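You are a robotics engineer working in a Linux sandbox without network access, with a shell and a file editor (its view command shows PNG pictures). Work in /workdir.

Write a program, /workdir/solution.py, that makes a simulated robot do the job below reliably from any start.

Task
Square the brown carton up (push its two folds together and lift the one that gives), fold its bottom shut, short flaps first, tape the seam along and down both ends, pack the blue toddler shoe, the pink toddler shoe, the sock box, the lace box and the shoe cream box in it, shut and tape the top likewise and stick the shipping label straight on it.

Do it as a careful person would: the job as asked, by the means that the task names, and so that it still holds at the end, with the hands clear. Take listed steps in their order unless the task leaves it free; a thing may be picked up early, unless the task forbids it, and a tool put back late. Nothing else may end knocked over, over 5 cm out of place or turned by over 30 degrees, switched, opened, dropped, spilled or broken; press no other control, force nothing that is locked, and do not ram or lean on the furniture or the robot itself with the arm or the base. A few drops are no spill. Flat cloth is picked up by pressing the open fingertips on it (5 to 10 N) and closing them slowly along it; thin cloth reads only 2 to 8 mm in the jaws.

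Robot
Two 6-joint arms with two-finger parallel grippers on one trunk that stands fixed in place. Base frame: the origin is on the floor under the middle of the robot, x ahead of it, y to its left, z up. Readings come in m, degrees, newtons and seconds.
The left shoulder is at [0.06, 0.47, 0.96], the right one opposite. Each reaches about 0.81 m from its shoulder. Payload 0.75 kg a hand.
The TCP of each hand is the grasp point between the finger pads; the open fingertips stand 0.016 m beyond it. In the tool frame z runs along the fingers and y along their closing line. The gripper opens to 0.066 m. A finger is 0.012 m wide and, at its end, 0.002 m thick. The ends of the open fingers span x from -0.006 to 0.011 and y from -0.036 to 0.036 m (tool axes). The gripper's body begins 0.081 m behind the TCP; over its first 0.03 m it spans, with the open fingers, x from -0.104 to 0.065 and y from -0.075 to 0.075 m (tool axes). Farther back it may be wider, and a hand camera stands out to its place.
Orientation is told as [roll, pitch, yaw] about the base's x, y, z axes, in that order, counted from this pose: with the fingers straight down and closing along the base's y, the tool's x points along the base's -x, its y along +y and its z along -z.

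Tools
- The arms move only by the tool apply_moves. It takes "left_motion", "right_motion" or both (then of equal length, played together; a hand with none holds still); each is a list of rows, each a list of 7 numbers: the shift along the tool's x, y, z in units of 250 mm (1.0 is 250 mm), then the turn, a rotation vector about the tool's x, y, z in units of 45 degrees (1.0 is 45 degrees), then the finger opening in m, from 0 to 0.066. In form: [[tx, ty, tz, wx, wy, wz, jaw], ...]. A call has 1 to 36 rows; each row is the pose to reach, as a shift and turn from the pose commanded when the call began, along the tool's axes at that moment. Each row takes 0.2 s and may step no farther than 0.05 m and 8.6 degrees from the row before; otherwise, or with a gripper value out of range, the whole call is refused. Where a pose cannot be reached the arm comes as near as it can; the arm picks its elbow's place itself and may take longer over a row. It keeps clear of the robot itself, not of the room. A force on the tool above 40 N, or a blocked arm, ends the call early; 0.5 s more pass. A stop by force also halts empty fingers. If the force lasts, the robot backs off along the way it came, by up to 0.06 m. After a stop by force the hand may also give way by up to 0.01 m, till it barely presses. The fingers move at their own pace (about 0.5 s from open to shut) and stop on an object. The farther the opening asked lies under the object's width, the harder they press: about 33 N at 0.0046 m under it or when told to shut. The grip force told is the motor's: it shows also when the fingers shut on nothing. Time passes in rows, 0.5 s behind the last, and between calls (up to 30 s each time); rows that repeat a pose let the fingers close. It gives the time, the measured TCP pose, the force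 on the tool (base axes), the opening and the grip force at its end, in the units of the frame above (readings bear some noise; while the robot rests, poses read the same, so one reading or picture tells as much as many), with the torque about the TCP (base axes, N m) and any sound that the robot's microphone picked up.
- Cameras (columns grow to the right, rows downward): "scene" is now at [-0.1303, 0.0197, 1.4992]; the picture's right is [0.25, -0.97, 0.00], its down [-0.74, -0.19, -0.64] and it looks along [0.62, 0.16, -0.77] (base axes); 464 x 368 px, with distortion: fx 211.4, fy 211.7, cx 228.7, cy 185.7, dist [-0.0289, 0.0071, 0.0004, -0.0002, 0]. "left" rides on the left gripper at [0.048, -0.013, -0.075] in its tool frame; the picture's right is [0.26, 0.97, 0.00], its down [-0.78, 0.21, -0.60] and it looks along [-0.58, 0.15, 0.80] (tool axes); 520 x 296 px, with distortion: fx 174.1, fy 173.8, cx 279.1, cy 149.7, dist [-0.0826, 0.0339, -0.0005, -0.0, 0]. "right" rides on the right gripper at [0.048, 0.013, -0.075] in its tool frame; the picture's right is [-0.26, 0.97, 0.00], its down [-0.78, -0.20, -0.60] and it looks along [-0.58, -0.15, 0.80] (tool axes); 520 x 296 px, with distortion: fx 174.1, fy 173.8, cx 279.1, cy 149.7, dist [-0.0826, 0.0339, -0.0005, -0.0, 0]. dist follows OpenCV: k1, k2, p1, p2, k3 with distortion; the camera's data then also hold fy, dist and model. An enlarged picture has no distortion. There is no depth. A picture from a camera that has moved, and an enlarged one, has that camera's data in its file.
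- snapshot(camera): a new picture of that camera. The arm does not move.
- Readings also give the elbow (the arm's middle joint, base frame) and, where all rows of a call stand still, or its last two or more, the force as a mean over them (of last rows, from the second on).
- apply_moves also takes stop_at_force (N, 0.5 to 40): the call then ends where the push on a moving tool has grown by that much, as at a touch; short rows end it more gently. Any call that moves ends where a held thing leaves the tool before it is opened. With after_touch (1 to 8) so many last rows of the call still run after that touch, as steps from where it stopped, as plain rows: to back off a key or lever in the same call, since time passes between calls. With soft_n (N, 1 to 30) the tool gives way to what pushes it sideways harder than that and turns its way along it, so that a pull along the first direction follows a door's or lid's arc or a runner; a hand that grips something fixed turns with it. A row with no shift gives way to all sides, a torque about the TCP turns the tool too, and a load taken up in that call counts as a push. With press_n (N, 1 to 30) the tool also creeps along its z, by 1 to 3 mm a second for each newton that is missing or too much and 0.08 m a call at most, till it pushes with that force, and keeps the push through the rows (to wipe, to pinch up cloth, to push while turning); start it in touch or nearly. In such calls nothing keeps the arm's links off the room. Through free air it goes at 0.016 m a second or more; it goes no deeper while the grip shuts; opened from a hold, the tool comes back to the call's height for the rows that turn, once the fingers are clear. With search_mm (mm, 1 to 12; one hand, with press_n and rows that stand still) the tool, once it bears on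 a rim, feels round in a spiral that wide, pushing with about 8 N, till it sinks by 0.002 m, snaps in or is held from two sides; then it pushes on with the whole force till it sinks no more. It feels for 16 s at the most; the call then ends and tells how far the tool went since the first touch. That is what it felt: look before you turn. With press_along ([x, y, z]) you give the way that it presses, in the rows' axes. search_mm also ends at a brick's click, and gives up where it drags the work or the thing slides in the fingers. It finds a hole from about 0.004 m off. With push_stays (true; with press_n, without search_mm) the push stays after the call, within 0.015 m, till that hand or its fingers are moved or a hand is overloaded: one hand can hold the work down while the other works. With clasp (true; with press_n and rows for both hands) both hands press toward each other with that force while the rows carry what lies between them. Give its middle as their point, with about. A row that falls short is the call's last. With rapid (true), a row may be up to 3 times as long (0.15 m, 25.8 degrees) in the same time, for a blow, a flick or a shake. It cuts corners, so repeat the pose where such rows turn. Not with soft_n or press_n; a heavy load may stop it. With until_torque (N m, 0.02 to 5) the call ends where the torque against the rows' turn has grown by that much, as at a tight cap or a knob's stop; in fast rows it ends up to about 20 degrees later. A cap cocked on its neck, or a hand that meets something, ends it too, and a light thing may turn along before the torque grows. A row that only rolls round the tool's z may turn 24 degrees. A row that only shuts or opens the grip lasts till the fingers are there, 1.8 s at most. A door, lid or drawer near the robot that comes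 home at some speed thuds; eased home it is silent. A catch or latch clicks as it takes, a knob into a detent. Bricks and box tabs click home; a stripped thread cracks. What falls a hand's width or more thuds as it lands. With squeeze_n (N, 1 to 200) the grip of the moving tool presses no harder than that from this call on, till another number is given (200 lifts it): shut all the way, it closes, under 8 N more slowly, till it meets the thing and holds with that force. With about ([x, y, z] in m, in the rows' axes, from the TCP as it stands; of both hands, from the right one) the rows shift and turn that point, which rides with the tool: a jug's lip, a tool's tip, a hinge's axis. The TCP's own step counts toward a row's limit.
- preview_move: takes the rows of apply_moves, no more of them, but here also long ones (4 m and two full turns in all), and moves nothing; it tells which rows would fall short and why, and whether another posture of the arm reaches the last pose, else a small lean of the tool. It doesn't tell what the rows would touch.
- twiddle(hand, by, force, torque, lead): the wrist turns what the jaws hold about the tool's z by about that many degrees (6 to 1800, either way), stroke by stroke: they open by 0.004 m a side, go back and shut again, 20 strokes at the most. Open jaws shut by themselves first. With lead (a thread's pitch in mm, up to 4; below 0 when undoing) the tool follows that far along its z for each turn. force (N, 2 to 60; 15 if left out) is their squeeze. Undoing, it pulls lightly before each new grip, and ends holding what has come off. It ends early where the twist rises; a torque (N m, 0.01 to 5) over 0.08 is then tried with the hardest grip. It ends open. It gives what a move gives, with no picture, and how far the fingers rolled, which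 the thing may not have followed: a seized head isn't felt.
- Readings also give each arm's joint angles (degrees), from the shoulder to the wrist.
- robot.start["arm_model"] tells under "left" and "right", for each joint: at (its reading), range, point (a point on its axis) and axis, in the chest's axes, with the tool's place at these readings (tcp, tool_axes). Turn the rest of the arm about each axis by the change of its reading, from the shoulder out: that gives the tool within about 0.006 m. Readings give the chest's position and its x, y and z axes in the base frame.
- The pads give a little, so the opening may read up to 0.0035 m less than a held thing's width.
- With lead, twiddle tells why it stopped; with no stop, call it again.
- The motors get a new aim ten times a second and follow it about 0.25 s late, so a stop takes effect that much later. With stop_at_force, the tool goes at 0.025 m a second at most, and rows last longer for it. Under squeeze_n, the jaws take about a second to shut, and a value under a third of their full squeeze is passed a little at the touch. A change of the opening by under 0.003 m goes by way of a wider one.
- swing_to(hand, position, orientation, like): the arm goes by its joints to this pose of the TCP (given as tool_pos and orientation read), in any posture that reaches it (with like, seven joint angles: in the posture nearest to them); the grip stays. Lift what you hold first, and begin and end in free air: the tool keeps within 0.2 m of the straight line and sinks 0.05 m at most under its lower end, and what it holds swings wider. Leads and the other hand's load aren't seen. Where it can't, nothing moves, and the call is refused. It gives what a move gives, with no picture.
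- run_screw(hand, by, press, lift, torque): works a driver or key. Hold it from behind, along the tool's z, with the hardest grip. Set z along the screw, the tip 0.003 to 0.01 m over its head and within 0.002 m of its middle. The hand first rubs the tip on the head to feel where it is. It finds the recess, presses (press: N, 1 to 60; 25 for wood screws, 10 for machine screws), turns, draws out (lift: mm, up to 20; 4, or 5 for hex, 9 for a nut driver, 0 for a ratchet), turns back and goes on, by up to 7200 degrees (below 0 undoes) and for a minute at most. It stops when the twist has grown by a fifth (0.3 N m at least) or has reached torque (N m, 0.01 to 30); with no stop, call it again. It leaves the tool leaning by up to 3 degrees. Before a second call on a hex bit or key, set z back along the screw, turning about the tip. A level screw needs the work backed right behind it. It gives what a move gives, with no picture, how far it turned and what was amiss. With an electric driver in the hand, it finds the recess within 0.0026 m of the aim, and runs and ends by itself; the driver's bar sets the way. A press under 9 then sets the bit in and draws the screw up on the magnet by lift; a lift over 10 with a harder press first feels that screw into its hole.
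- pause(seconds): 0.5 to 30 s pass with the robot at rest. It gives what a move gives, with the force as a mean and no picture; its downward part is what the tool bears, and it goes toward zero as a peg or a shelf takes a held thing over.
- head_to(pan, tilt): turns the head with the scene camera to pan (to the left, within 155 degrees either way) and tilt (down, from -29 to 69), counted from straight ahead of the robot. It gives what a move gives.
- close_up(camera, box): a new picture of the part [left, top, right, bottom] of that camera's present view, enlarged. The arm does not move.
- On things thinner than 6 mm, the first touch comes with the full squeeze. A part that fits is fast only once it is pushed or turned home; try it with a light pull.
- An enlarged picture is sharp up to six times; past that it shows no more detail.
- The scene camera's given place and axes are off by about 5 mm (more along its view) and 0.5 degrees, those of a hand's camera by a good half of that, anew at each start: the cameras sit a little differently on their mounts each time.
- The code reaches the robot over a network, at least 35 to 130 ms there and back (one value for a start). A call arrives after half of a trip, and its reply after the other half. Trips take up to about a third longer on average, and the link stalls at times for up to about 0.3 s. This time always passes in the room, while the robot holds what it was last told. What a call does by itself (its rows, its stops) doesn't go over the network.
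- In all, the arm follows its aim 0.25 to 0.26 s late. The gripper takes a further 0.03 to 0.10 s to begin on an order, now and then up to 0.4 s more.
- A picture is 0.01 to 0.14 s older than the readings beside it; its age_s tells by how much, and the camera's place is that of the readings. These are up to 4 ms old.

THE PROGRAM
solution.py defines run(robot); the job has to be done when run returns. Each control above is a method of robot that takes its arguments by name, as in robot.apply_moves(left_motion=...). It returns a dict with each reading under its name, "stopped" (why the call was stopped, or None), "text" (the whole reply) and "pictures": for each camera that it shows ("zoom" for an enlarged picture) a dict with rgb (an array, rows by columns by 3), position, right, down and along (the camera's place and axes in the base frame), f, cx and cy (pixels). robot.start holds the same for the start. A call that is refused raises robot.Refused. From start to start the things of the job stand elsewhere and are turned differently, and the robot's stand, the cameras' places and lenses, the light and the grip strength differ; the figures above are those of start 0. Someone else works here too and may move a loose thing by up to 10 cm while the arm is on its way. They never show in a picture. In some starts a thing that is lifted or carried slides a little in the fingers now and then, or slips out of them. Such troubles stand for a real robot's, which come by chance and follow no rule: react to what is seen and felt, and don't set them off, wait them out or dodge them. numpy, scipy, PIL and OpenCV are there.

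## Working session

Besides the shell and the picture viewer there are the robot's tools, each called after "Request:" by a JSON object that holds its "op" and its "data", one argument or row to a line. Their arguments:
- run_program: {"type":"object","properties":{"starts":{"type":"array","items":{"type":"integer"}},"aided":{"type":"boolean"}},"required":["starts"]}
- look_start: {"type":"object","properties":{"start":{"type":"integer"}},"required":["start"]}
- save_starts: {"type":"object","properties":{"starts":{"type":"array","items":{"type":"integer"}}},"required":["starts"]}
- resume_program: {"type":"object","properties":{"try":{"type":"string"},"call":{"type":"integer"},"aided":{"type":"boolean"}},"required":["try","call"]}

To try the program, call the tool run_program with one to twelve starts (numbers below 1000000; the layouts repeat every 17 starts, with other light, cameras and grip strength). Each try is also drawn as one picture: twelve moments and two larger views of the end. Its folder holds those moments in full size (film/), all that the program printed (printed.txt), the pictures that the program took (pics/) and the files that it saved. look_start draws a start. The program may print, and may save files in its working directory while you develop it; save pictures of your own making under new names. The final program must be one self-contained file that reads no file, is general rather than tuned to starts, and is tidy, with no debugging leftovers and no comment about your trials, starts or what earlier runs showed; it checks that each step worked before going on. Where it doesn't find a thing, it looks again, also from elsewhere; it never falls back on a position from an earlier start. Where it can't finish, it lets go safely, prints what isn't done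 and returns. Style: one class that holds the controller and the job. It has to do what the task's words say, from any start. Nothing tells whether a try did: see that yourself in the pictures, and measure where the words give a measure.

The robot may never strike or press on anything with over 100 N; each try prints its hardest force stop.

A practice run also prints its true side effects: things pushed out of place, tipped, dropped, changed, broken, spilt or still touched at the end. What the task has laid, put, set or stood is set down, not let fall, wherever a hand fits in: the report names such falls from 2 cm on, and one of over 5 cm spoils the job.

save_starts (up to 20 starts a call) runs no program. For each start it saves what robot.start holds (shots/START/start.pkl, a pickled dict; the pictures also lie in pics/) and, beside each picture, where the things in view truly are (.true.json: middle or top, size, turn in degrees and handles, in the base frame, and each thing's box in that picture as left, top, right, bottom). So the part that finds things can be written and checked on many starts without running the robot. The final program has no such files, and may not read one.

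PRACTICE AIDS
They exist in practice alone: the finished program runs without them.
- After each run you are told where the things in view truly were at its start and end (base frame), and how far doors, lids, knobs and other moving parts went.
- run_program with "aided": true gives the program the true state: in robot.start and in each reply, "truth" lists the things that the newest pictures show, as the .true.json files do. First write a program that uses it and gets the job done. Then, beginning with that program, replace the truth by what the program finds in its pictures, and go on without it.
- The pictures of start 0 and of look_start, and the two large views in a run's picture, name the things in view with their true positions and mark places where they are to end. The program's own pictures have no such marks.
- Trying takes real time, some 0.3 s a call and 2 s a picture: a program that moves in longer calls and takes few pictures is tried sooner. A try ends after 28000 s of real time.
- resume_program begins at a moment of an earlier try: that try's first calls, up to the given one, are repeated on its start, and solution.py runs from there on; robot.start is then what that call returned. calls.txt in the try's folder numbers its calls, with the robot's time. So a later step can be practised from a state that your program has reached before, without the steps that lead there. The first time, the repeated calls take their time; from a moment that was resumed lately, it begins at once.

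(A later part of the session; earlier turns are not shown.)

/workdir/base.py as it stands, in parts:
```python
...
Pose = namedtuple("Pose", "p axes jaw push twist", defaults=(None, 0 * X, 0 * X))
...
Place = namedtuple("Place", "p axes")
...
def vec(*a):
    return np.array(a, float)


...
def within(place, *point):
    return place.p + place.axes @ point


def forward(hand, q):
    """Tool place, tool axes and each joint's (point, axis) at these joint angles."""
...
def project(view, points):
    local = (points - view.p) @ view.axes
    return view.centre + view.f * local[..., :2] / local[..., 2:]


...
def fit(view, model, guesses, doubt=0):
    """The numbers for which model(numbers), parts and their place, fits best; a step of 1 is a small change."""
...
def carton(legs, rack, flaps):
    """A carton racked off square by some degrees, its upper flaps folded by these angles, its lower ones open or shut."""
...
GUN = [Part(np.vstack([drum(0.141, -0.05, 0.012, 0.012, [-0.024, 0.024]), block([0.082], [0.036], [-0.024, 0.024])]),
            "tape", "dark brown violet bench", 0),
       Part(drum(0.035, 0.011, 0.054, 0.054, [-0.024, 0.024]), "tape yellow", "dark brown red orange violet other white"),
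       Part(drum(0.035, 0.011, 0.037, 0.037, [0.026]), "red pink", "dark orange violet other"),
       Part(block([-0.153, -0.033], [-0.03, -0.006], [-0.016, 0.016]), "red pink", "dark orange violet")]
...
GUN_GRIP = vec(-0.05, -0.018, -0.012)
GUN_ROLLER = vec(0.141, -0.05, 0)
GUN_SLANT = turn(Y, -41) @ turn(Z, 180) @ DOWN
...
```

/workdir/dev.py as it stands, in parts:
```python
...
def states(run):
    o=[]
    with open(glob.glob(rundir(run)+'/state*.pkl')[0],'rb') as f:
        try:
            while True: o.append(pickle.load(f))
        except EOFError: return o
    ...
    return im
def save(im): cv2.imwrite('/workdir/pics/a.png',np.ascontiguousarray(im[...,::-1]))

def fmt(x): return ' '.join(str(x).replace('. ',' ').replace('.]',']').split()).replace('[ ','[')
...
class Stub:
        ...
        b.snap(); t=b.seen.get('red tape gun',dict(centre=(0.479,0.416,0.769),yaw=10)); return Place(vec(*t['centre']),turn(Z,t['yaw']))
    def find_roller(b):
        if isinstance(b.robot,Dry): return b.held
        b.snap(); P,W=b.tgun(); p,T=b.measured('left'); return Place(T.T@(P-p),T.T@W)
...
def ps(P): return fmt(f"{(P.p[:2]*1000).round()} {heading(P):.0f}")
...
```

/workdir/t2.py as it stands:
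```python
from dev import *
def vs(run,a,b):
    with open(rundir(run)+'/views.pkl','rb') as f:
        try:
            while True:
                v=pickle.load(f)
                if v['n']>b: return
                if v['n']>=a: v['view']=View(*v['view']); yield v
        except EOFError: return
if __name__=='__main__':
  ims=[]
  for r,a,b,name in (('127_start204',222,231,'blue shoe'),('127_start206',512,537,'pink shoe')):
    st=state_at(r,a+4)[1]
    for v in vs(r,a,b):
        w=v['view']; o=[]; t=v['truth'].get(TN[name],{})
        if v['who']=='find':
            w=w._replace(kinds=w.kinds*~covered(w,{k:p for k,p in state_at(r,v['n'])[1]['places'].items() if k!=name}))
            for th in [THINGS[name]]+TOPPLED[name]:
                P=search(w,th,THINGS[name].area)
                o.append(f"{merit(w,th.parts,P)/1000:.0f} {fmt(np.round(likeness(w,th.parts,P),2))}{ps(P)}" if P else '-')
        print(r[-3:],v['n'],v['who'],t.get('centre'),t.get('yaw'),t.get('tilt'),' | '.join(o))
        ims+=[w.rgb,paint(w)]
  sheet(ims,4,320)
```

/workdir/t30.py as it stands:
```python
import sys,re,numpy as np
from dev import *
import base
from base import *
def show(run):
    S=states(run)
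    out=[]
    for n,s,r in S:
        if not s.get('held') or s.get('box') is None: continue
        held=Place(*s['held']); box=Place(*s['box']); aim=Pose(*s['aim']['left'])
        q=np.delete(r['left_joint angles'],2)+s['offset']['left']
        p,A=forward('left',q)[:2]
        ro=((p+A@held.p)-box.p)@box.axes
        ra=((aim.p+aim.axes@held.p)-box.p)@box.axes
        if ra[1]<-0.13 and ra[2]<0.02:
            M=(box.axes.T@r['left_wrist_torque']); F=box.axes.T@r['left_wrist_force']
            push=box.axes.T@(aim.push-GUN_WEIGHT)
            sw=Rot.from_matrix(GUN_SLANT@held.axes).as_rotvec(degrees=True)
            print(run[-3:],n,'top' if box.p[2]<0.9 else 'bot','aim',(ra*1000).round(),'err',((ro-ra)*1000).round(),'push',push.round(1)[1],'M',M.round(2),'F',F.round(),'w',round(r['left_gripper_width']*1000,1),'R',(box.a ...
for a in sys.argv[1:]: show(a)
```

View /workdir/runs/129_start274/film.png

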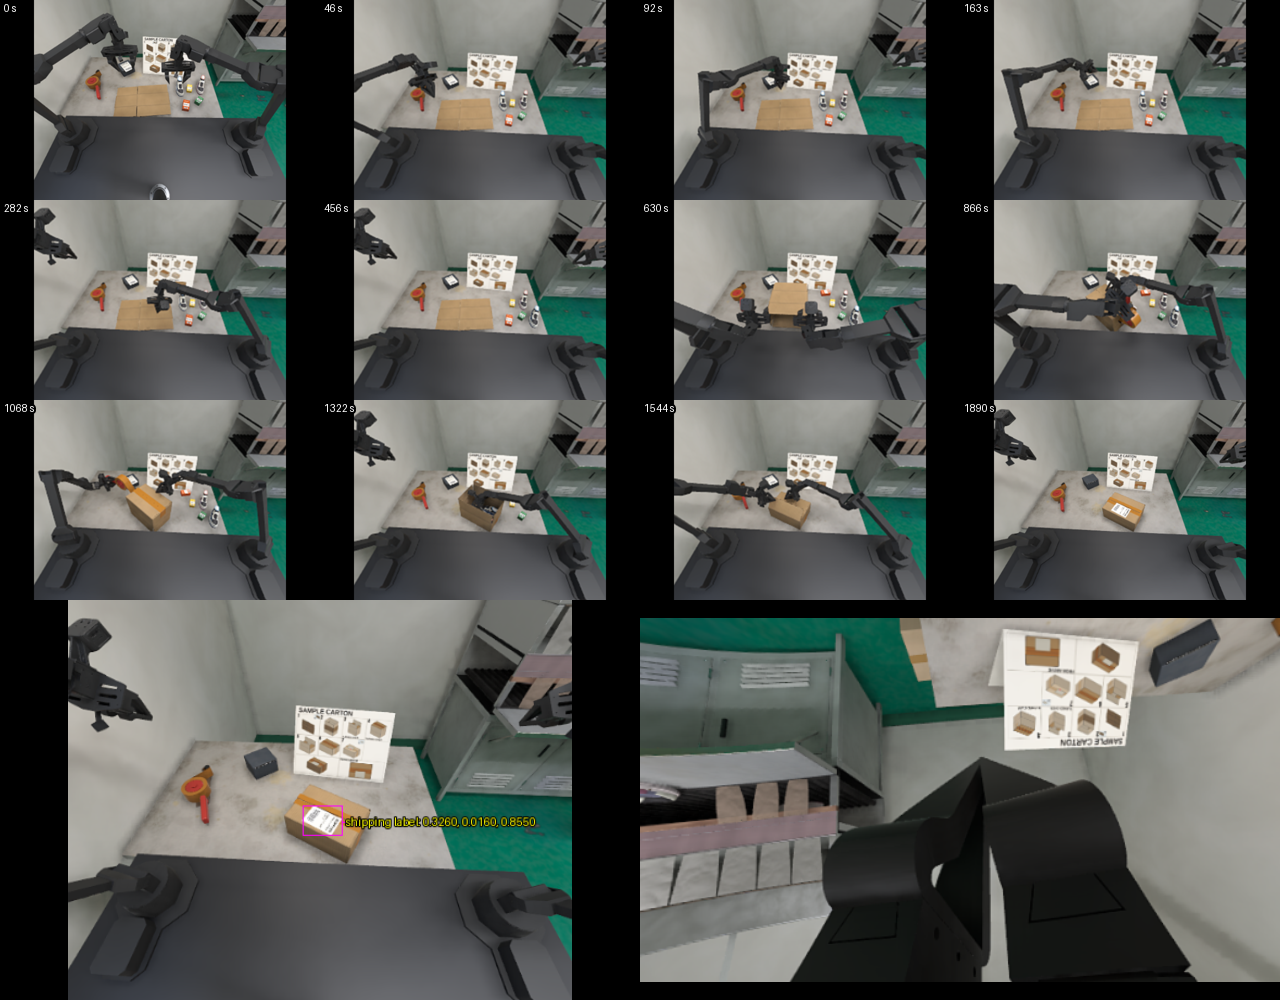

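```bash
cd /workdir && export OMP_NUM_THREADS=1 && F='s/\. / /g; s/  */ /g; s/ F \[[^]]*\]//; s/ aim//'; python t30.py 129_start284 2>/dev/null| sed "$F" | awk 'NR<=11 || (NR>=23 && NR<=28)'; python t30.py 129_start274 2>/dev/null| sed "$F" | awk 'NR<=14 || (NR>=21 && NR<=25)'; grep -A12 "^== 5" runs/129_start274/log.txt >/dev/null; sed -n '/^== 5/,/^== 6/p' runs/129_start274/log.txt | grep -E "push|snap" | cut -c1-80; sed -n '/^== 5/,/^== 6/p' runs/129_start288/log.txt | grep -E "push|snap|seek|end|held" | cut -c1-110; python - <<'E'
from dev import *
for n,s,r in states('129_start284'):
    if n in (465,470,474,496,500,519,521,522,523,524,526,528,530,531,532,535,538,539,540):
        h=s['held'] and Place(*s['held'])
        print(n,ps(Place(*s['box'])),np.round(r['left_joint angles']),np.round(r['left_tool_pos'],2),h and Rot.from_matrix(GUN_SLANT@h.axes).as_rotvec(degrees=True).round(),h and round(np.linalg.norm(h.p)*1000))
E
```

```text
284 473 bot [ -4 -154 -51.] err [-4 1 -4.] push 0.0 M [0.04 0.07 0.01] w 21.7 R [ 1 1 20.] sw -6.0 199 
284 474 bot [ -4 -141 -48.] err [ 1 21 -5.] push 7.5 M [-0.81 -0.03 -0.02] w 24.1 R [ 0 1 20.] sw -6.0 199 
284 475 bot [ -4 -141 -48.] err [ 2 25 -5.] push 8.5 M [-0.8 0.04 -0.06] w 24.6 R [-0 0 20.] sw -6.0 199 
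284 476 bot [ -4 -141 -48.] err [ 3 31 -3.] push 9.5 M [-0.9 0.03 0 ] w 25.3 R [-1 1 20.] sw -6.0 199 
284 477 bot [ -4 -141 -48.] err [ 4 35 -3.] push 10.5 M [-0.93 0.1 -0.07] w 25.8 R [-0 0 19.] sw -6.0 199 
284 478 bot [ -4 -141 -48.] err [ 6 37 -3.] push 11.5 M [-1.16 -0.03 -0.24] w 26.2 R [-0 -0 20.] sw -6.0 199 
284 479 bot [ -4 -141 -30.] err [ 6 41 -4.] push 11.5 M [-1.04 -0.04 -0.27] w 26.7 R [-1 -0 19.] sw -6.0 199 
284 480 bot [ -4 -141 -11.] err [ 6 41 -4.] push 11.5 M [-0.94 -0.05 -0.25] w 26.7 R [-1 1 20.] sw -6.0 199 
284 481 bot [ -4 -141 7.] err [ 5 41 -3.] push 11.5 M [-0.96 -0.05 -0.14] w 26.7 R [-0 -0 19.] sw -6.0 199 
284 482 bot [ -4 -156 4.] err [-2 5 -4.] push 0.0 M [0.06 0.06 0.02] w 21.7 R [ 1 -0 20.] sw -6.0 199 
284 483 bot [ -4 -154 -51.] err [-2 3 -3.] push 0.0 M [0.06 0.08 0.02] w 21.7 R [ 0 -1 20.] sw -6.0 199 
284 503 bot [ -16 -154 -51.] err [-2 3 -3.] push 0.0 M [0.05 0.08 0.01] w 21.7 R [ 0 1 20.] sw -13.0 215 
284 504 bot [ -16 -141 -48.] err [ 6 45 -1.] push 11.5 M [-1.11 -0.04 -0.04] w 26.2 R [ 0 -1 19.] sw -13.0 215 
284 505 bot [ -16 -141 -30.] err [ 6 47 -2.] push 11.5 M [-0.93 -0.02 -0.2 ] w 26.4 R [-0 -1 20.] sw -13.0 215 
284 506 bot [ -16 -141 -11.] err [ 5 48 -3.] push 11.5 M [-0.98 -0.05 -0.24] w 26.4 R [-1 -1 19.] sw -13.0 215 
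284 507 bot [ -16 -141 7.] err [ 5 48 -3.] push 11.5 M [-0.97 -0.08 -0.17] w 26.4 R [-1 0 20.] sw -13.0 215 
284 508 bot [ -16 -156 4.] err [-3 7 -4.] push 0.0 M [ 0.04 0.07 -0.03] w 21.7 R [ 0 0 20.] sw -13.0 215 
274 400 bot [ -4 -154 -51.] err [-1 -2 -3.] push 0.0 M [0.04 0.03 0.01] w 21.9 R [-0 -1 19.] sw 2.0 194 
274 401 bot [ -4 -141 -48.] err [ 4 16 -4.] push 7.5 M [-0.77 -0.07 0.14] w 23.2 R [-0 0 18.] sw 2.0 194 rip
274 402 bot [ -4 -141 -48.] err [ 5 19 -3.] push 8.5 M [-0.97 -0.05 0.05] w 23.5 R [ 1 0 19.] sw 2.0 194 
274 403 bot [ -4 -141 -48.] err [ 6 22 -3.] push 9.5 M [-1.07 -0.05 0.04] w 23.8 R [ 0 1 18.] sw 2.0 194 
274 404 bot [ -4 -141 -30.] err [ 4 24 -5.] push 9.5 M [-0.92 -0.2 0.07] w 24.0 R [-1 -1 17.] sw 2.0 194 
274 405 bot [ -4 -141 -11.] err [ 5 24 -4.] push 9.5 M [-0.92 -0.16 0.05] w 24.0 R [-1 -0 19.] sw 2.0 194 
274 406 bot [ -4 -141 7.] err [ 6 24 -3.] push 9.5 M [-0.91 -0.13 0.11] w 24.0 R [-0 -0 19.] sw 2.0 194 
274 407 bot [ -4 -156 4.] err [-2 0 1.] push 0.0 M [ 0.17 -0.06 -0.02] w 22.4 R [ 1 -0 18.] sw 2.0 194 
274 408 bot [ -4 -154 -51.] err [-2 -1 -0.] push 0.0 M [0.1 0.04 0.05] w 22.4 R [-0 0 18.] sw 2.0 194 
274 409 bot [ -4 -141 -48.] err [ 7 24 -2.] push 10.5 M [-1.13 -0.11 0.15] w 24.3 R [ 1 0 18.] sw 2.0 194 
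274 410 bot [ -4 -141 -30.] err [ 5 27 -4.] push 10.5 M [-1.06 -0.2 -0.02] w 24.3 R [-0 -1 18.] sw 2.0 194 
274 411 bot [ -4 -141 -11.] err [ 6 28 -3.] push 10.5 M [-1.11 -0.17 -0.07] w 24.6 R [ 1 0 18.] sw 2.0 194 
274 412 bot [ -4 -141 7.] err [ 7 28 -3.] push 10.5 M [-1.04 -0.18 0.08] w 24.6 R [-0 -0 18.] sw 2.0 194 
274 413 bot [ -4 -156 4.] err [-2 0 -0.] push 0.0 M [ 0.13 -0.08 -0.05] w 22.4 R [ 0 -0 19.] sw 2.0 194 
274 428 bot [ -4 -154 -51.] err [-5 -0 -4.] push 0.0 M [0.09 0.02 0.01] w 21.6 R [-0 -0 19.] sw 3.0 202 
274 429 bot [ -4 -141 -48.] err [ 2 31 -6.] push 11.5 M [-1.26 -0.11 0.05] w 24.6 R [ 1 -1 18.] sw 3.0 202 
274 430 bot [ -4 -141 -29.] err [ 3 32 -5.] push 11.5 M [-1.27 -0.18 -0.1 ] w 24.6 R [-0 -0 18.] sw 3.0 202 
274 431 bot [ -4 -141 -10.] err [ 4 32 -6.] push 11.5 M [-1.26 -0.19 -0.13] w 24.6 R [ 1 1 18.] sw 3.0 202 
274 432 bot [ -4 -141 8.] err [ 4 32 -6.] push 11.5 M [-1.33 -0.24 -0.14] w 24.6 R [-0 -0 18.] sw 3.0 202 
r [406] push 9.5
[412] push 10.5
[418] push 11.5
!! 421 heard snap
[432] push 11.5
[438] push 11.5
[444] push 11.5
r r r [504] push 8.5
!! 528 heard snap
[359] held L e[1 -0 -2] F[0 -0 -2] w0 R e[4 -6 11] F[1 0 23] w66
r r r [405] push 9.5
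[408] seek -0.005 L e[-11 -22 -19] F[4 -12 -4] w24
[411] seek -0.015 L e[-12 -21 -19] F[3 -11 -2] w24
[414] seek 0.006 L e[-3 -3 -1] F[3 -5 6] w22
!! 417 heard snap
[443] held L e[-1 -1 -0] F[-0 -0 -3] w0 R e[8 -4 11] F[-1 2 21] w66
r r r [474] push 9.5
r [477] seek -0.005 L e[-11 -22 -17] F[5 -12 -3] w24
[480] seek -0.015 L e[-2 -3 -4] F[3 -6 5] w23
[483] seek 0.006 L e[-2 -3 -4] F[4 -5 5] w23
!! 492 heard snap
[540] held L e[0 -1 -2] F[-1 -1 -2] w0 R e[4 -9 11] F[-0 3 23] w66
r r r [572] push 10.5
[575] seek -0.005 L e[-4 -9 -1] F[3 -6 4] w23
[578] seek -0.015 L e[-3 -7 -2] F[3 -5 5] w23
r r [581] end L e[-4 -12 -1] F[4 -7 5] w23
r r r r r [588] end L e[0 -4 0] F[-2 -2 3] w22
r r [594] end L e[1 1 2] F[-1 3 -1] w22
!! 596 heard snap
465 [353 95] -44 [  -8.   21.    0.   82.   12.  104. -155.] [0.43 0.48 0.98] [0. 0. 0.] 194
470 [353 95] -44 [  6.  -5.   0. 101.  64.  52. -47.] [0.49 0.28 1.15] [ 0. -6.  0.] 199
474 [353 95] -44 [ 87.   4.   0. 102. -60.  43.  65.] [ 0.2  -0.02  1.07] [ 0. -6.  0.] 199
496 [353 95] -44 [  7. -18.   0. 103.  45.  56. -44.] [0.43 0.31 1.18] [ 0. -6.  0.] 199
500 [353 95] -44 [  4. -10.   0. 110.  74.  50. -57.] [0.47 0.3  1.15] [  0. -13.   0.] 215
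519 [353 95] -44 [ 89.  -3.   0. 104. -70.  45.  68.] [0.2  0.   1.13] [  0. -13.   0.] 215
521 [353 95] -44 [ 92.   1.   0.  93. -66.  46.  66.] [ 0.17 -0.03  1.17] [  0. -13.   0.] 215
522 [353 95] -44 [  6. -20.   0. 105.  52.  52. -49.] [0.43 0.31 1.2 ] [  0. -13.   0.] 215
523 [354 95] -44 [  6. -20.   0. 105.  52.  52. -49.] [0.43 0.31 1.2 ] [  0. -13.   0.] 215
524 [354 95] -44 [  6. -20.   0. 105.  53.  52. -50.] [0.43 0.31 1.2 ] [  0. -13.   0.] 215
526 [354 95] -44 [  6. -20.   0. 105.  53.  52. -50.] [0.43 0.31 1.2 ] [  0. -13.   0.] 215
528 [354 95] -44 [  6. -19.   0. 101.  50.  54. -45.] [0.43 0.31 1.22] [  0. -13.   0.] 215
530 [354 95] -44 [  6. -20.   0. 105.  52.  52. -49.] [0.43 0.31 1.2 ] [  0. -13.   0.] 215
531 [354 95] -44 [  6. -20.   0. 105.  52.  52. -49.] [0.43 0.31 1.2 ] [  0. -14.   0.] 240
532 [354 95] -44 [  6. -20.   0. 105.  52.  52. -49.] [0.43 0.31 1.2 ] [  0. -14.   0.] 240
535 [354 95] -44 [  6. -20.   0. 105.  52.  52. -49.] [0.43 0.31 1.2 ] [  0. -14.   0.] 240
538 [354 95] -44 [  6. -18.   0. 100.  51.  53. -46.] [0.44 0.31 1.22] [  0. -14.   0.] 240
539 [354 95] -44 [  6. -18.   0. 100.  51.  53. -46.] [0.44 0.31 1.22] [  0. -14.   0.] 241
540 [354 95] -44 [  6. -18.   0. 100.  51.  53. -46.] [0.44 0.31 1.22] [  0. -14.   0.] 241
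```

```bash
cd /workdir && export OMP_NUM_THREADS=1 && grep -n "def vs" -A14 t2.py | cut -c1-220; python -c "
import t2
t2.vs('129_start284',462,526)"
```

```text
2:def vs(run,a,b):
3-    with open(rundir(run)+'/views.pkl','rb') as f:
4-        try:
5-            while True:
6-                v=pickle.load(f)
7-                if v['n']>b: return
8-                if v['n']>=a: v['view']=View(*v['view']); yield v
9-        except EOFError: return
10-if __name__=='__main__':
11-  ims=[]
12-  for r,a,b,name in (('127_start204',222,231,'blue shoe'),('127_start206',512,537,'pink shoe')):
13-    st=state_at(r,a+4)[1]
14-    for v in vs(r,a,b):
15-        w=v['view']; o=[]; t=v['truth'].get(TN[name],{})
16-        if v['who']=='find':
```

```bash
cd /workdir && export OMP_NUM_THREADS=1 && grep -n "^def overlay" -A8 dev.py | cut -c1-200; grep -n "^def sheet" -A5 dev.py | cut -c1-200; grep -n "^def state_at" -A3 dev.py | cut -c1-200; cat > t35.py <<'E'
from dev import *
import t2
ims=[]
for run,a,b in (('129_start284',465,531),('129_start274',392,400),('129_start288',388,398)):
    S={n:(s,r) for n,s,r in states(run)}
    for v in t2.vs(run,a,b):
        s,r=S[v['n']]; w=v['view']
        img=w.rgb.copy()
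        def draw(parts,P,col):
            for part in parts:
                cv2.polylines(img,[cv2.convexHull(project(w,P.p+part.corners@P.axes.T).astype(np.int32))],True,col,1)
        if v['who']=='find_roller':
            q=np.delete(r['left_joint angles'],2)+s['offset']['left']; p,A=forward('left',q)[:2]; h=Place(*s['held'])
            ax=A@h.axes; draw(GUN,Place(p+A@h.p-ax@GUN_ROLLER,ax),(0,255,0))
        else:
            draw(carton(True,-2,s['flaps']),Place(*s['box']),(0,255,255))
        print(run,v['n'],v['who'],np.round(s['flaps']))
        cv2.putText(img,f"{run[-3:]} {v['n']}",(5,20),0,0.7,(255,255,0),2)
        if v['n'] not in(496,523): ims.append(cv2.resize(img,(440,350)))
ims+= [ims[0]*0]*(-len(ims)%3)
from PIL import Image
Image.fromarray(np.vstack([np.hstack(ims[i:i+3]) for i in range(0,len(ims),3)])).save('pics/a.png')
E
python t35.py; cat runs/129_start288/calls.txt | sed -n '405,409p;854,858p'; ls runs/129_start288/film runs/129_start288/pics | head -30 | tr '\n' ' '; ls runs/129_start288/pics | wc -l
```

```text
229:def overlay(v,parts,P,im=None):
230-    im=(v.rgb if im is None else im).copy()
231-    for p in parts: cv2.polylines(im,[cv2.convexHull((16*project(v,P.p+p.corners@P.axes.T)).astype(np.int32))],True,(0,255,0),1,cv2.LINE_AA,4)
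232-    return im
233-def sheet(ims,cols,w):
234-    ims=[cv2.resize(i,(w,int(w*.8)),interpolation=cv2.INTER_AREA) for i in ims]; ims+=[ims[0]*0]*(-len(ims)%cols)
235-    save(np.vstack([np.hstack(ims[i:i+cols]) for i in range(0,len(ims),cols)]))
236-
237-TN={'blue shoe':'blue toddler shoe','pink shoe':'pink toddler shoe','label':'shipping label','tape gun':'red tape gun','flat carton':'brown carton inside'}
233:def sheet(ims,cols,w):
234-    ims=[cv2.resize(i,(w,int(w*.8)),interpolation=cv2.INTER_AREA) for i in ims]; ims+=[ims[0]*0]*(-len(ims)%cols)
235-    save(np.vstack([np.hstack(ims[i:i+cols]) for i in range(0,len(ims),cols)]))
236-
237-TN={'blue shoe':'blue toddler shoe','pink shoe':'pink toddler shoe','label':'shipping label','tape gun':'red tape gun','flat carton':'brown carton inside'}
238-def tplace(T,name):
114:def state_at(run,call):
115-    if os.path.exists(rundir(run)+'/state2.pkl'): return [s for s in states(run) if s[0]==call][-1]
116-    L=[l.split() for l in open(rundir(run)+'/calls.txt')]
117-    later=sum(int(l[0])>call and l[3] not in('snapshot','close_up') for l in L)-(L[-1][3]=='head_to')
129_start284 467 find_box [92. 92. 91. 93.]
129_start284 470 find_roller [92. 92. 91. 93.]
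129_start284 497 find_box [90. 89. 92. 92.]
129_start284 500 find_roller [90. 89. 92. 92.]
129_start284 523 find_box [91. 93. 93. 93.]
129_start284 531 find_roller [91. 93. 93. 93.]
129_start274 394 find_box [91. 95. 93. 94.]
129_start274 397 find_roller [91. 95. 93. 94.]
129_start288 388 approach [91. 90. 93. 39.]
129_start288 393 find_box [93. 82. 91. 94.]
129_start288 396 find_roller [93. 82. 91. 94.]
405 773.7 s apply_moves
406 777.7 s apply_moves
407 779.6 s apply_moves
408 780.8 s apply_moves
409 782.5 s apply_moves
854 1683.1 s apply_moves
855 1687.1 s apply_moves
856 1689.0 s apply_moves
857 1690.2 s apply_moves
858 1692.0 s apply_moves
runs/129_start288/film: 00_0s.png 01_46s.png 02_109s.png 03_174s.png 04_280s.png 05_469s.png 06_729s.png 07_950s.png 08_1177s.png 09_1377s.png 10_1697s.png 11_2050s.png  runs/129_start288/pics: 000_left.json 000_left.png 000_right.json 000_right.png 000_scene.json 000_scene.png 007_scene.json 007_scene.png 008_zoom.json 008_zoom.png 012_zoom.json 012_zoom.png 016_zoom.json 016_zoom.png 021_zoom.json 504
```

View /workdir/pics/a.png

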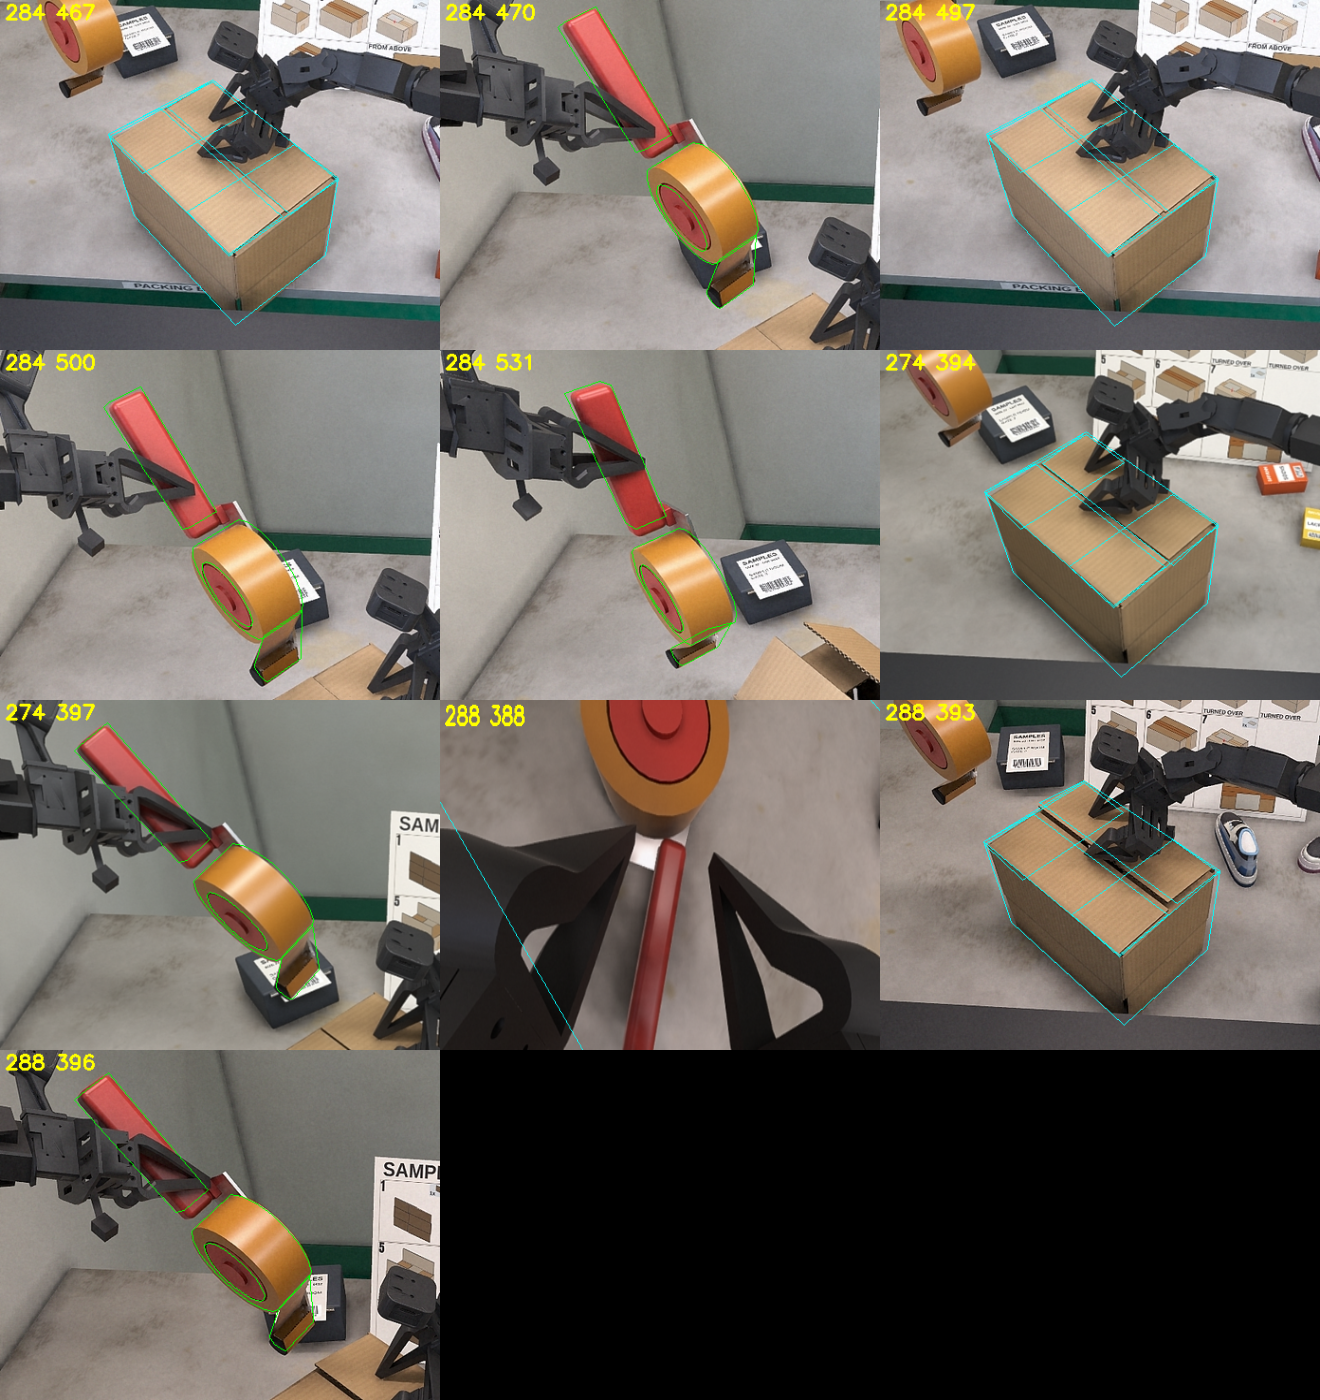

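```bash
cd /workdir && export OMP_NUM_THREADS=1 && cat > t36.py <<'E'
from dev import *
import glob,re,t2
for d in sorted(glob.glob('runs/12[89]_*')):
    run=d[5:]; log=open(d+'/log.txt').read()
    held=[int(x) for x in re.findall(r'\[(\d+)\] held',log)]
    S={n:(s,r) for n,s,r in states(run)}
    for h in held[:4]:
        s,r=S[h]; box=Place(*s['box']); aim=Pose(*s['aim']['right'])
        q=np.delete(r['right_joint angles'],2)+s['offset']['right']; p,A=forward('right',q)[:2]
        tips=[((p+A@vec(0,y,0.016))-box.p)@box.axes*1000 for y in(-0.033,0.033)]
        k=next((n for n in range(h,h+80) if n in S and S[n][0]['held'] and not np.allclose(S[n][0]['flaps'],s['flaps'])),None)
        M=box.axes.T@r['right_wrist_torque']
        print(run[-3:],h,'top' if box.p[2]<0.9 else 'bot',fmt(np.round(tips[0])),fmt(np.round(tips[1])),fmt(M.round(2)),k and fmt(S[k][0]['flaps'].round()))
E
timeout 100 python t36.py
```

```text
238 453 bot [30 57 9] [-21 14 9] [-0.08 0.38 -0.1 ] [95 79 95 95]
238 740 top [27 60 8] [-24 18 8] [-0.1 0.39 -0.07] [90 93 90 92]
239 411 bot [28 56 4] [-22 13 3] [-0.18 0.27 0.01] [94 93 93 94]
239 712 top [26 56 3] [-25 15 3] [-0.16 0.37 0.04] [93 94 90 90]
240 363 bot [23 58 3] [-26 13 4] [-0.07 0.3 -0.03] [92 93 93 92]
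240 686 top [26 56 3] [-25 13 3] [-0.14 0.38 -0.04] [94 94 91 93]
240 775 top [28 58 4] [-24 17 3] [-0.11 0.32 0.05] [91 94 92 91]
240 890 top [27 58 4] [-24 17 3] [-0.19 0.34 0.02] [93 95 95 92]
241 362 bot [33 56 4] [-17 13 4] [-0.21 0.31 0.03] [93 94 93 95]
241 663 top [25 57 6] [-27 16 5] [-0.2 0.38 0.02] [89 95 89 88]
241 767 top [24 58 6] [-28 18 5] [-0.27 0.39 0.08] [93 94 92 93]
241 898 top [27 59 6] [-25 19 5] [-0.17 0.49 0.01] [90 95 93 90]
242 359 bot [30 57 8] [-18 13 8] [-0.22 0.39 0.05] [89 92 92 94]
242 647 top [29 58 7] [-23 17 6] [-0.19 0.4 0 ] [91 94 91 91]
243 396 bot [25 58 8] [-25 15 8] [-0.09 0.33 0.01] [94 93 93 94]
243 678 top [25 59 7] [-26 17 7] [-0.15 0.28 -0.03] [85 94 90 93]
245 477 bot [30 59 14] [-16 12 12] [0.49 -0.39 0.01] [93 92 92 92]
247 324 bot [24 57 5] [-26 14 6] [-0.22 0.33 0.03] [91 92 93 92]
247 616 top [26 57 5] [-25 14 5] [-0.12 0.34 0.01] [92 94 92 91]
250 502 bot [32 61 11] [-13 13 9] [0.51 -0.31 -0.07] [90 90 93 93]
251 427 bot [26 57 11] [-24 14 11] [-0.11 0.45 -0.06] [89 84 91 93]
251 708 top [24 58 11] [-28 16 11] [-0.25 0.41 0.04] [96 93 91 90]
252 363 bot [28 60 9] [-20 15 8] [0.27 -0.02 -0.03] [88 86 91 93]
252 433 bot [29 58 10] [-21 16 9] [0.4 -0.15 -0.09] [92 91 93 94]
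252 779 top [26 58 9] [-24 15 7] [0.26 -0.18 0.05] [92 94 90 92]
274 360 bot [25 60 4] [-24 15 5] [-0.23 0.33 0.03] [91 95 93 94]
274 474 bot [29 56 5] [-22 14 5] [-0.16 0.3 0.03] [86 89 89 93]
274 766 top [28 57 6] [-24 16 5] [-0.23 0.44 0.01] [93 95 88 92]
275 360 bot [30 54 3] [-19 11 3] [-0.25 0.34 0.01] [92 93 94 93]
275 696 top [24 57 4] [-27 15 4] [-0.09 0.38 -0.03] [92 95 90 95]
276 393 bot [27 58 6] [-20 12 6] [0.09 0.19 -0.05] [92 94 92 93]
276 678 top [28 56 5] [-23 14 5] [-0.19 0.45 0.06] [92 93 92 92]
278 357 bot [29 59 7] [-20 14 6] [0.26 -0.24 0.01] [91 92 92 93]
278 639 top [26 57 6] [-24 13 4] [0.4 -0.2 -0.08] [90 93 90 92]
279 404 bot [35 61 17] [-11 14 15] [0.68 -0.44 -0.08] [90 93 90 96]
279 717 top [27 58 16] [-25 18 12] [0.55 -0.46 -0.13] [89 95 90 91]
280 356 bot [28 58 11] [-21 14 11] [-0.1 0.45 -0.11] [90 91 92 92]
280 653 top [27 58 11] [-25 16 10] [-0.12 0.43 -0.04] [93 98 90 93]
282 359 bot [28 58 6] [-21 14 7] [-0.1 0.38 -0.1 ] [90 94 90 94]
282 651 top [25 59 7] [-26 18 6] [-0.26 0.47 0 ] [88 91 90 93]
283 362 bot [27 59 5] [-21 15 3] [0.27 -0.24 0.06] [93 89 92 90]
283 673 top [26 56 3] [-25 15 2] [0.39 -0.31 0 ] [92 94 92 93]
284 433 bot [27 59 11] [-22 15 8] [0.55 -0.35 -0.1 ] [92 92 91 93]
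286 359 bot [29 58 7] [-20 13 6] [0.23 -0.06 0 ] [93 92 91 93]
286 625 top [28 57 6] [-23 14 5] [0.2 0.04 -0.02] [91 93 92 91]
287 354 bot [25 56 8] [-23 11 8] [-0.15 0.4 -0.06] [92 95 92 92]
287 460 bot [23 59 7] [-28 17 8] [-0.45 0.55 0.06] [92 88 94 96]
287 728 top [27 58 9] [-24 17 8] [-0.25 0.4 0.04] [90 93 91 90]
288 359 bot [32 52 11] [-19 10 11] [-0.23 0.45 -0.04] [93 82 91 94]
288 443 bot [35 54 11] [-16 12 11] [-0.22 0.38 0.07] [85 84 93 93]
288 540 bot [32 48 10] [-20 7 11] [-0.38 0.58 -0.03] [92 91 92 94]
288 823 top [29 59 12] [-23 18 11] [-0.24 0.37 -0.03] [90 70 90 92]
```

```bash
cd /workdir && export OMP_NUM_THREADS=1 && sed 's/ra\[1\]<-0.13 and ra\[2\]<0.02/ra[1]<-0.06 and ra[2]<0.038/' t30.py > t37.py; F='s/\. / /g; s/  */ /g; s/ R \[[^]]*\]//; s/ aim//; s/\[ /[/g; s/\.\]/]/g'; python t37.py 129_start288 2>/dev/null | sed "$F" | awk '($2>=399 && $2<=417) || ($2>=572 && $2<=581) || ($2>=988 && $2<=1005)'; python t37.py 129_start278 2>/dev/null| sed "$F" | head -10; cat > t38.py <<'E'
from dev import *
import t2,glob
for d in sorted(glob.glob('runs/129_*')):
    run=d[5:]
    if run[-3:] not in('274','284','288','278','280','283','287'): continue
    S={n:(s,r) for n,s,r in states(run)}; k=0
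    for v in t2.vs(run,300,900):
        if v['who']!='find_roller': continue
        s,r=S[v['n']-1]; box=Place(*s['box']); held=Place(*v['held']); view=v['view']
        p,axes=forward('left',v['q']['left'])[:2]
        pivot,last=p+axes@within(held,*GUN_GRIP-GUN_ROLLER),axes@held.axes
        def model(x):
            turned=last@Rot.from_rotvec(x[3:]/2,degrees=True).as_matrix()
            return GUN,Place(pivot+last@x[:3]/1000-turned@GUN_GRIP,turned)
        x=fit(view,model,[vec(0,0,0,0,0,0)],vec(2,20,6,2,0.3,2))
        a,b=within(model(x)[1],*GUN_ROLLER),within(model(x*(1,0,1,0,1,0))[1],*GUN_ROLLER)
        print(run[-3:],v['n'],fmt(x.round()),fmt(((a-b)@box.axes*1000).round()),fmt(s['offset']['left'].round(1)) if not k else '')
        k+=1
        if k==2: break
E
timeout 100 python t38.py
```

```text
288 399 bot [-4 -154 -51] err [-4 -0 -8] push 0.0 M [0.04 0.02 0.02] F [5 -5 -3] w 21.8 sw 1.0 194 
288 400 bot [-4 -141 -48] err [3 21 -5] push 7.5 M [-0.73 -0.02 0.09] F [6 -8 -3] w 22.9 sw 1.0 194 
288 401 bot [-4 -141 -48] err [4 25 -5] push 8.5 M [-0.83 0.03 0.04] F [6 -9 -3] w 23.1 sw 1.0 194 
288 402 bot [-4 -141 -48] err [6 27 -4] push 9.5 M [-1.02 -0.04 0.05] F [7 -10 -3] w 23.4 sw 1.0 194 
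288 403 bot [-4 -141 -30] err [5 30 -5] push 9.5 M [-0.87 -0.18 0.1 ] F [1 -5 -8] w 23.7 sw 1.0 194 rip
288 404 bot [-4 -141 -11] err [6 30 -5] push 9.5 M [-0.85 -0.19 0.02] F [1 -4 -8] w 23.7 sw 1.0 194 rip
288 405 bot [-4 -141 7] err [5 30 -5] push 9.5 M [-0.86 -0.21 0.04] F [0 -5 -7] w 23.7 sw 1.0 194 rip
288 406 bot [-4 -112 36] err [-5 1 -9] push 0.0 M [0 0.01 0 ] F [-0 -0 -8] w 22.6 sw 1.0 194 
288 407 bot [-5 -99 16] err [-12 -19 -17] push 0.0 M [-0.63 -0.1 -0.24] F [1 -5 -2] w 22.6 sw 1.0 194 
288 408 bot [-5 -72 16] err [-17 -34 -26] push 0.0 M [-1.31 -0.08 -0.1 ] F [4 -12 -4] w 24.2 sw 1.0 194 
288 409 bot [-5 -99 32] err [-3 -2 -2] push 0.0 M [0.08 -0.05 -0.02] F [-5 4 -6] w 22.6 sw 1.0 194 
288 410 bot [-15 -99 16] err [-13 -17 -15] push 0.0 M [-0.34 -0.01 -0.06] F [0 -2 -2] w 22.6 sw 1.0 194 
288 411 bot [-15 -72 16] err [-18 -34 -26] push 0.0 M [-1.19 0.01 0.07] F [3 -11 -2] w 24.2 sw 1.0 194 
288 412 bot [-15 -99 32] err [-4 -1 -1] push 0.0 M [0.16 -0.05 -0.03] F [-4 4 -6] w 22.1 sw 1.0 194 
288 413 bot [6 -99 16] err [0 0 1] push 0.0 M [0.76 0.13 0.01] F [0 -2 9] w 22.1 sw 1.0 194 
288 414 bot [6 -72 16] err [-3 -6 -3] push 0.0 M [0.67 0.12 0.06] F [3 -5 6] w 22.4 sw 1.0 194 
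288 415 bot [6 -99 32] err [-4 2 -4] push 0.0 M [0.03 -0.02 0 ] F [-3 6 -7] w 21.6 sw 1.0 194 
288 416 bot [-25 -99 16] err [-0 -0 -2] push 0.0 M [0.71 -0.02 -0.13] F [0 -0 6] w 22.4 sw 1.0 194 
288 417 bot [-25 -72 16] err [-3 -5 -3] push 0.0 M [0.7 0.01 0.05] F [2 -5 6] w 22.4 sw 1.0 194 snap
288 572 bot [-4 -141 7] err [8 31 -5] push 10.5 M [-0.93 -0.16 -0.07] F [1 -5 -8] w 23.9 sw 1.0 193 rip
288 573 bot [-4 -112 36] err [-3 -2 -6] push 0.0 M [0 -0.04 -0.03] F [-0 0 -7] w 22.6 sw 1.0 193 
288 574 bot [-5 -99 16] err [0 -5 -1] push 0.0 M [0.69 -0.06 0 ] F [1 -3 8] w 22.4 sw 1.0 193 
288 575 bot [-5 -72 16] err [-3 -13 -3] push 0.0 M [0.24 -0.08 -0.19] F [3 -6 4] w 22.6 sw 1.0 193 
288 576 bot [-5 -99 32] err [-1 -2 -3] push 0.0 M [0.07 -0.03 -0.04] F [-4 4 -7] w 21.8 sw 1.0 193 
288 577 bot [-15 -99 16] err [-0 -6 -1] push 0.0 M [0.69 -0.12 -0.07] F [3 -4 7] w 22.4 sw 1.0 193 
288 578 bot [-15 -72 16] err [-2 -10 -4] push 0.0 M [0.65 -0.13 0.04] F [3 -5 5] w 22.6 sw 1.0 193 
288 579 bot [-15 -99 32] err [-1 -0 -2] push 0.0 M [0.11 -0.05 -0.05] F [-3 5 -6] w 22.1 sw 1.0 193 
288 580 bot [6 -99 16] err [0 -6 -2] push 0.0 M [0.68 0 0.03] F [-0 -1 8] w 22.4 sw 1.0 193 rip
288 581 bot [6 -72 16] err [-2 -18 -4] push 0.0 M [0.25 -0.16 -0.21] F [4 -7 5] w 22.6 sw 1.0 193 rip
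288 988 top [-4 -141 -48] err [4 20 -8] push 7.5 M [-0.76 0.06 0.1 ] F [4 -11 -5] w 22.9 sw 1.0 195 rip
288 989 top [-4 -141 -48] err [7 28 -6] push 8.5 M [-0.88 -0.08 0.06] F [6 -11 -4] w 23.4 sw 1.0 195 
288 990 top [-4 -141 -48] err [9 30 -7] push 9.5 M [-0.98 -0.06 0.09] F [6 -12 -5] w 23.4 sw 1.0 195 
288 991 top [-4 -141 -28] err [8 32 -9] push 9.5 M [-1.09 -0.21 -0.04] F [2 -4 -8] w 23.7 sw 1.0 195 snap, rip
288 992 top [-4 -141 -9] err [9 32 -9] push 9.5 M [-0.96 -0.17 -0.04] F [0 -5 -8] w 23.7 sw 1.0 195 rip
288 993 top [-4 -141 9] err [9 32 -10] push 9.5 M [-0.92 -0.14 -0.05] F [1 -4 -9] w 23.7 sw 1.0 195 rip
288 994 top [-4 -112 36] err [-8 3 -12] push 0.0 M [-0.1 0.04 0.02] F [-0 -0 -7] w 22.6 sw 1.0 195 
288 995 top [-5 -99 16] err [-2 1 -1] push 0.0 M [0.71 -0.11 -0.13] F [-1 1 5] w 22.1 sw 1.0 195 
288 996 top [-5 -72 16] err [-5 -1 -7] push 0.0 M [0.46 0.07 0.06] F [2 -6 4] w 22.6 sw 1.0 195 
288 997 top [-5 -99 32] err [-3 5 -4] push 0.0 M [0.03 -0.02 -0.03] F [-3 8 -6] w 22.1 sw 1.0 195 
288 998 top [-15 -99 16] err [-2 2 -4] push 0.0 M [0.7 -0 0 ] F [2 -2 7] w 22.4 sw 1.0 195 
288 999 top [-15 -72 16] err [-7 -0 -10] push 0.0 M [0.52 0.09 0.05] F [3 -6 2] w 22.9 sw 1.0 195 
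288 1000 top [-15 -99 32] err [-4 4 -3] push 0.0 M [0.08 -0.07 -0.05] F [-3 6 -6] w 22.1 sw 1.0 195 
288 1001 top [6 -99 16] err [-3 3 -6] push 0.0 M [0.7 -0.1 -0.07] F [1 0 5] w 22.1 sw 1.0 195 
288 1002 top [6 -72 16] err [-7 -4 -8] push 0.0 M [0.48 -0.09 -0.1 ] F [3 -6 5] w 22.6 sw 1.0 195 
288 1003 top [6 -99 32] err [-4 6 -4] push 0.0 M [0.07 -0.1 -0.06] F [-3 7 -6] w 21.8 sw 1.0 195 
288 1004 top [-25 -99 16] err [-3 0 -6] push 0.0 M [0.72 -0.01 -0.04] F [2 -3 7] w 22.6 sw 1.0 195 
288 1005 top [-25 -72 16] err [-7 -0 -11] push 0.0 M [0.56 0.08 0.02] F [3 -6 3] w 22.9 sw 1.0 195 snap
278 397 bot [-4 -154 -51] err [-3 -1 -2] push 0.0 M [0.07 0.06 0.01] F [3 -2 -4] w 21.9 sw 2.0 192 
278 398 bot [-4 -141 -48] err [3 16 -2] push 7.5 M [-0.83 -0.09 0.12] F [5 -10 -3] w 23.4 sw 2.0 192 rip
278 399 bot [-4 -141 -48] err [4 18 -2] push 8.5 M [-1.06 -0.02 0.03] F [6 -8 -3] w 23.4 sw 2.0 192 
278 400 bot [-4 -141 -30] err [4 20 -4] push 8.5 M [-1.07 -0.19 0.04] F [-0 -7 -8] w 23.6 sw 2.0 192 
278 401 bot [-4 -141 -11] err [4 20 -4] push 8.5 M [-1.08 -0.23 0.02] F [2 -6 -8] w 23.6 sw 2.0 192 rip
278 402 bot [-4 -141 7] err [3 21 -3] push 8.5 M [-0.98 -0.22 0.08] F [1 -5 -8] w 23.6 sw 2.0 192 rip
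278 403 bot [-4 -112 36] err [-3 1 -5] push 0.0 M [-0.06 -0.02 -0.04] F [1 -1 -7] w 21.9 sw 2.0 192 rip
278 404 bot [-5 -99 16] err [-1 -1 -1] push 0.0 M [0.64 -0.16 -0.06] F [-0 -1 5] w 21.9 sw 2.0 192 
278 405 bot [-5 -72 16] err [-2 -6 -2] push 0.0 M [0.51 -0.14 -0.03] F [2 -4 4] w 21.9 sw 2.0 192 rip
278 406 bot [-5 -72 16] err [-2 -4 -2] push 0.0 M [0.51 -0.14 -0.03] F [3 -4 3] w 21.9 sw 2.0 192 
274 397 [-0 -0 -1 3 4 1] [1 -1 1] [-1 0.1 -0.4 4.3 -0.4 0 ]
274 425 [8 -0 4 -3 3 -0] [-1 0 -0] 
278 394 [-2 0 -1 3 2 1] [1 -2 1] [0.4 0.3 -0.4 0.9 -1.5 0 ]
278 415 [4 -1 3 2 9 -2] [0 3 -1] 
280 393 [-1 1 -1 2 2 2] [1 -4 1] [0.5 -0.3 0.1 -0.8 -1.3 0 ]
280 429 [2 0 1 0 -16 1] [0 -2 1] 
283 399 [2 0 -3 6 1 -2] [2 4 -1] [-0.9 0 0.3 1.6 2.3 0 ]
283 422 [4 -0 2 6 12 -3] [1 6 -1] 
284 470 [6 2 -21 -3 -9 -6] [-1 8 -2] [0.1 -0 -0.4 -0.7 0.1 0 ]
284 500 [18 -0 7 2 -13 -6] [0 10 -3] 
287 391 [0 1 -3 -0 -1 3] [0 -5 2] [0.6 -0.1 0.3 -1.4 -0.7 0 ]
287 414 [4 -0 1 1 14 -2] [0 3 -0] 
288 396 [-0 1 -1 0 3 2] [0 -5 2] [0.6 -0 -0.2 0.4 -1.2 0 ]
288 425 [7 -0 2 1 -12 -2] [0 3 -0] 
```

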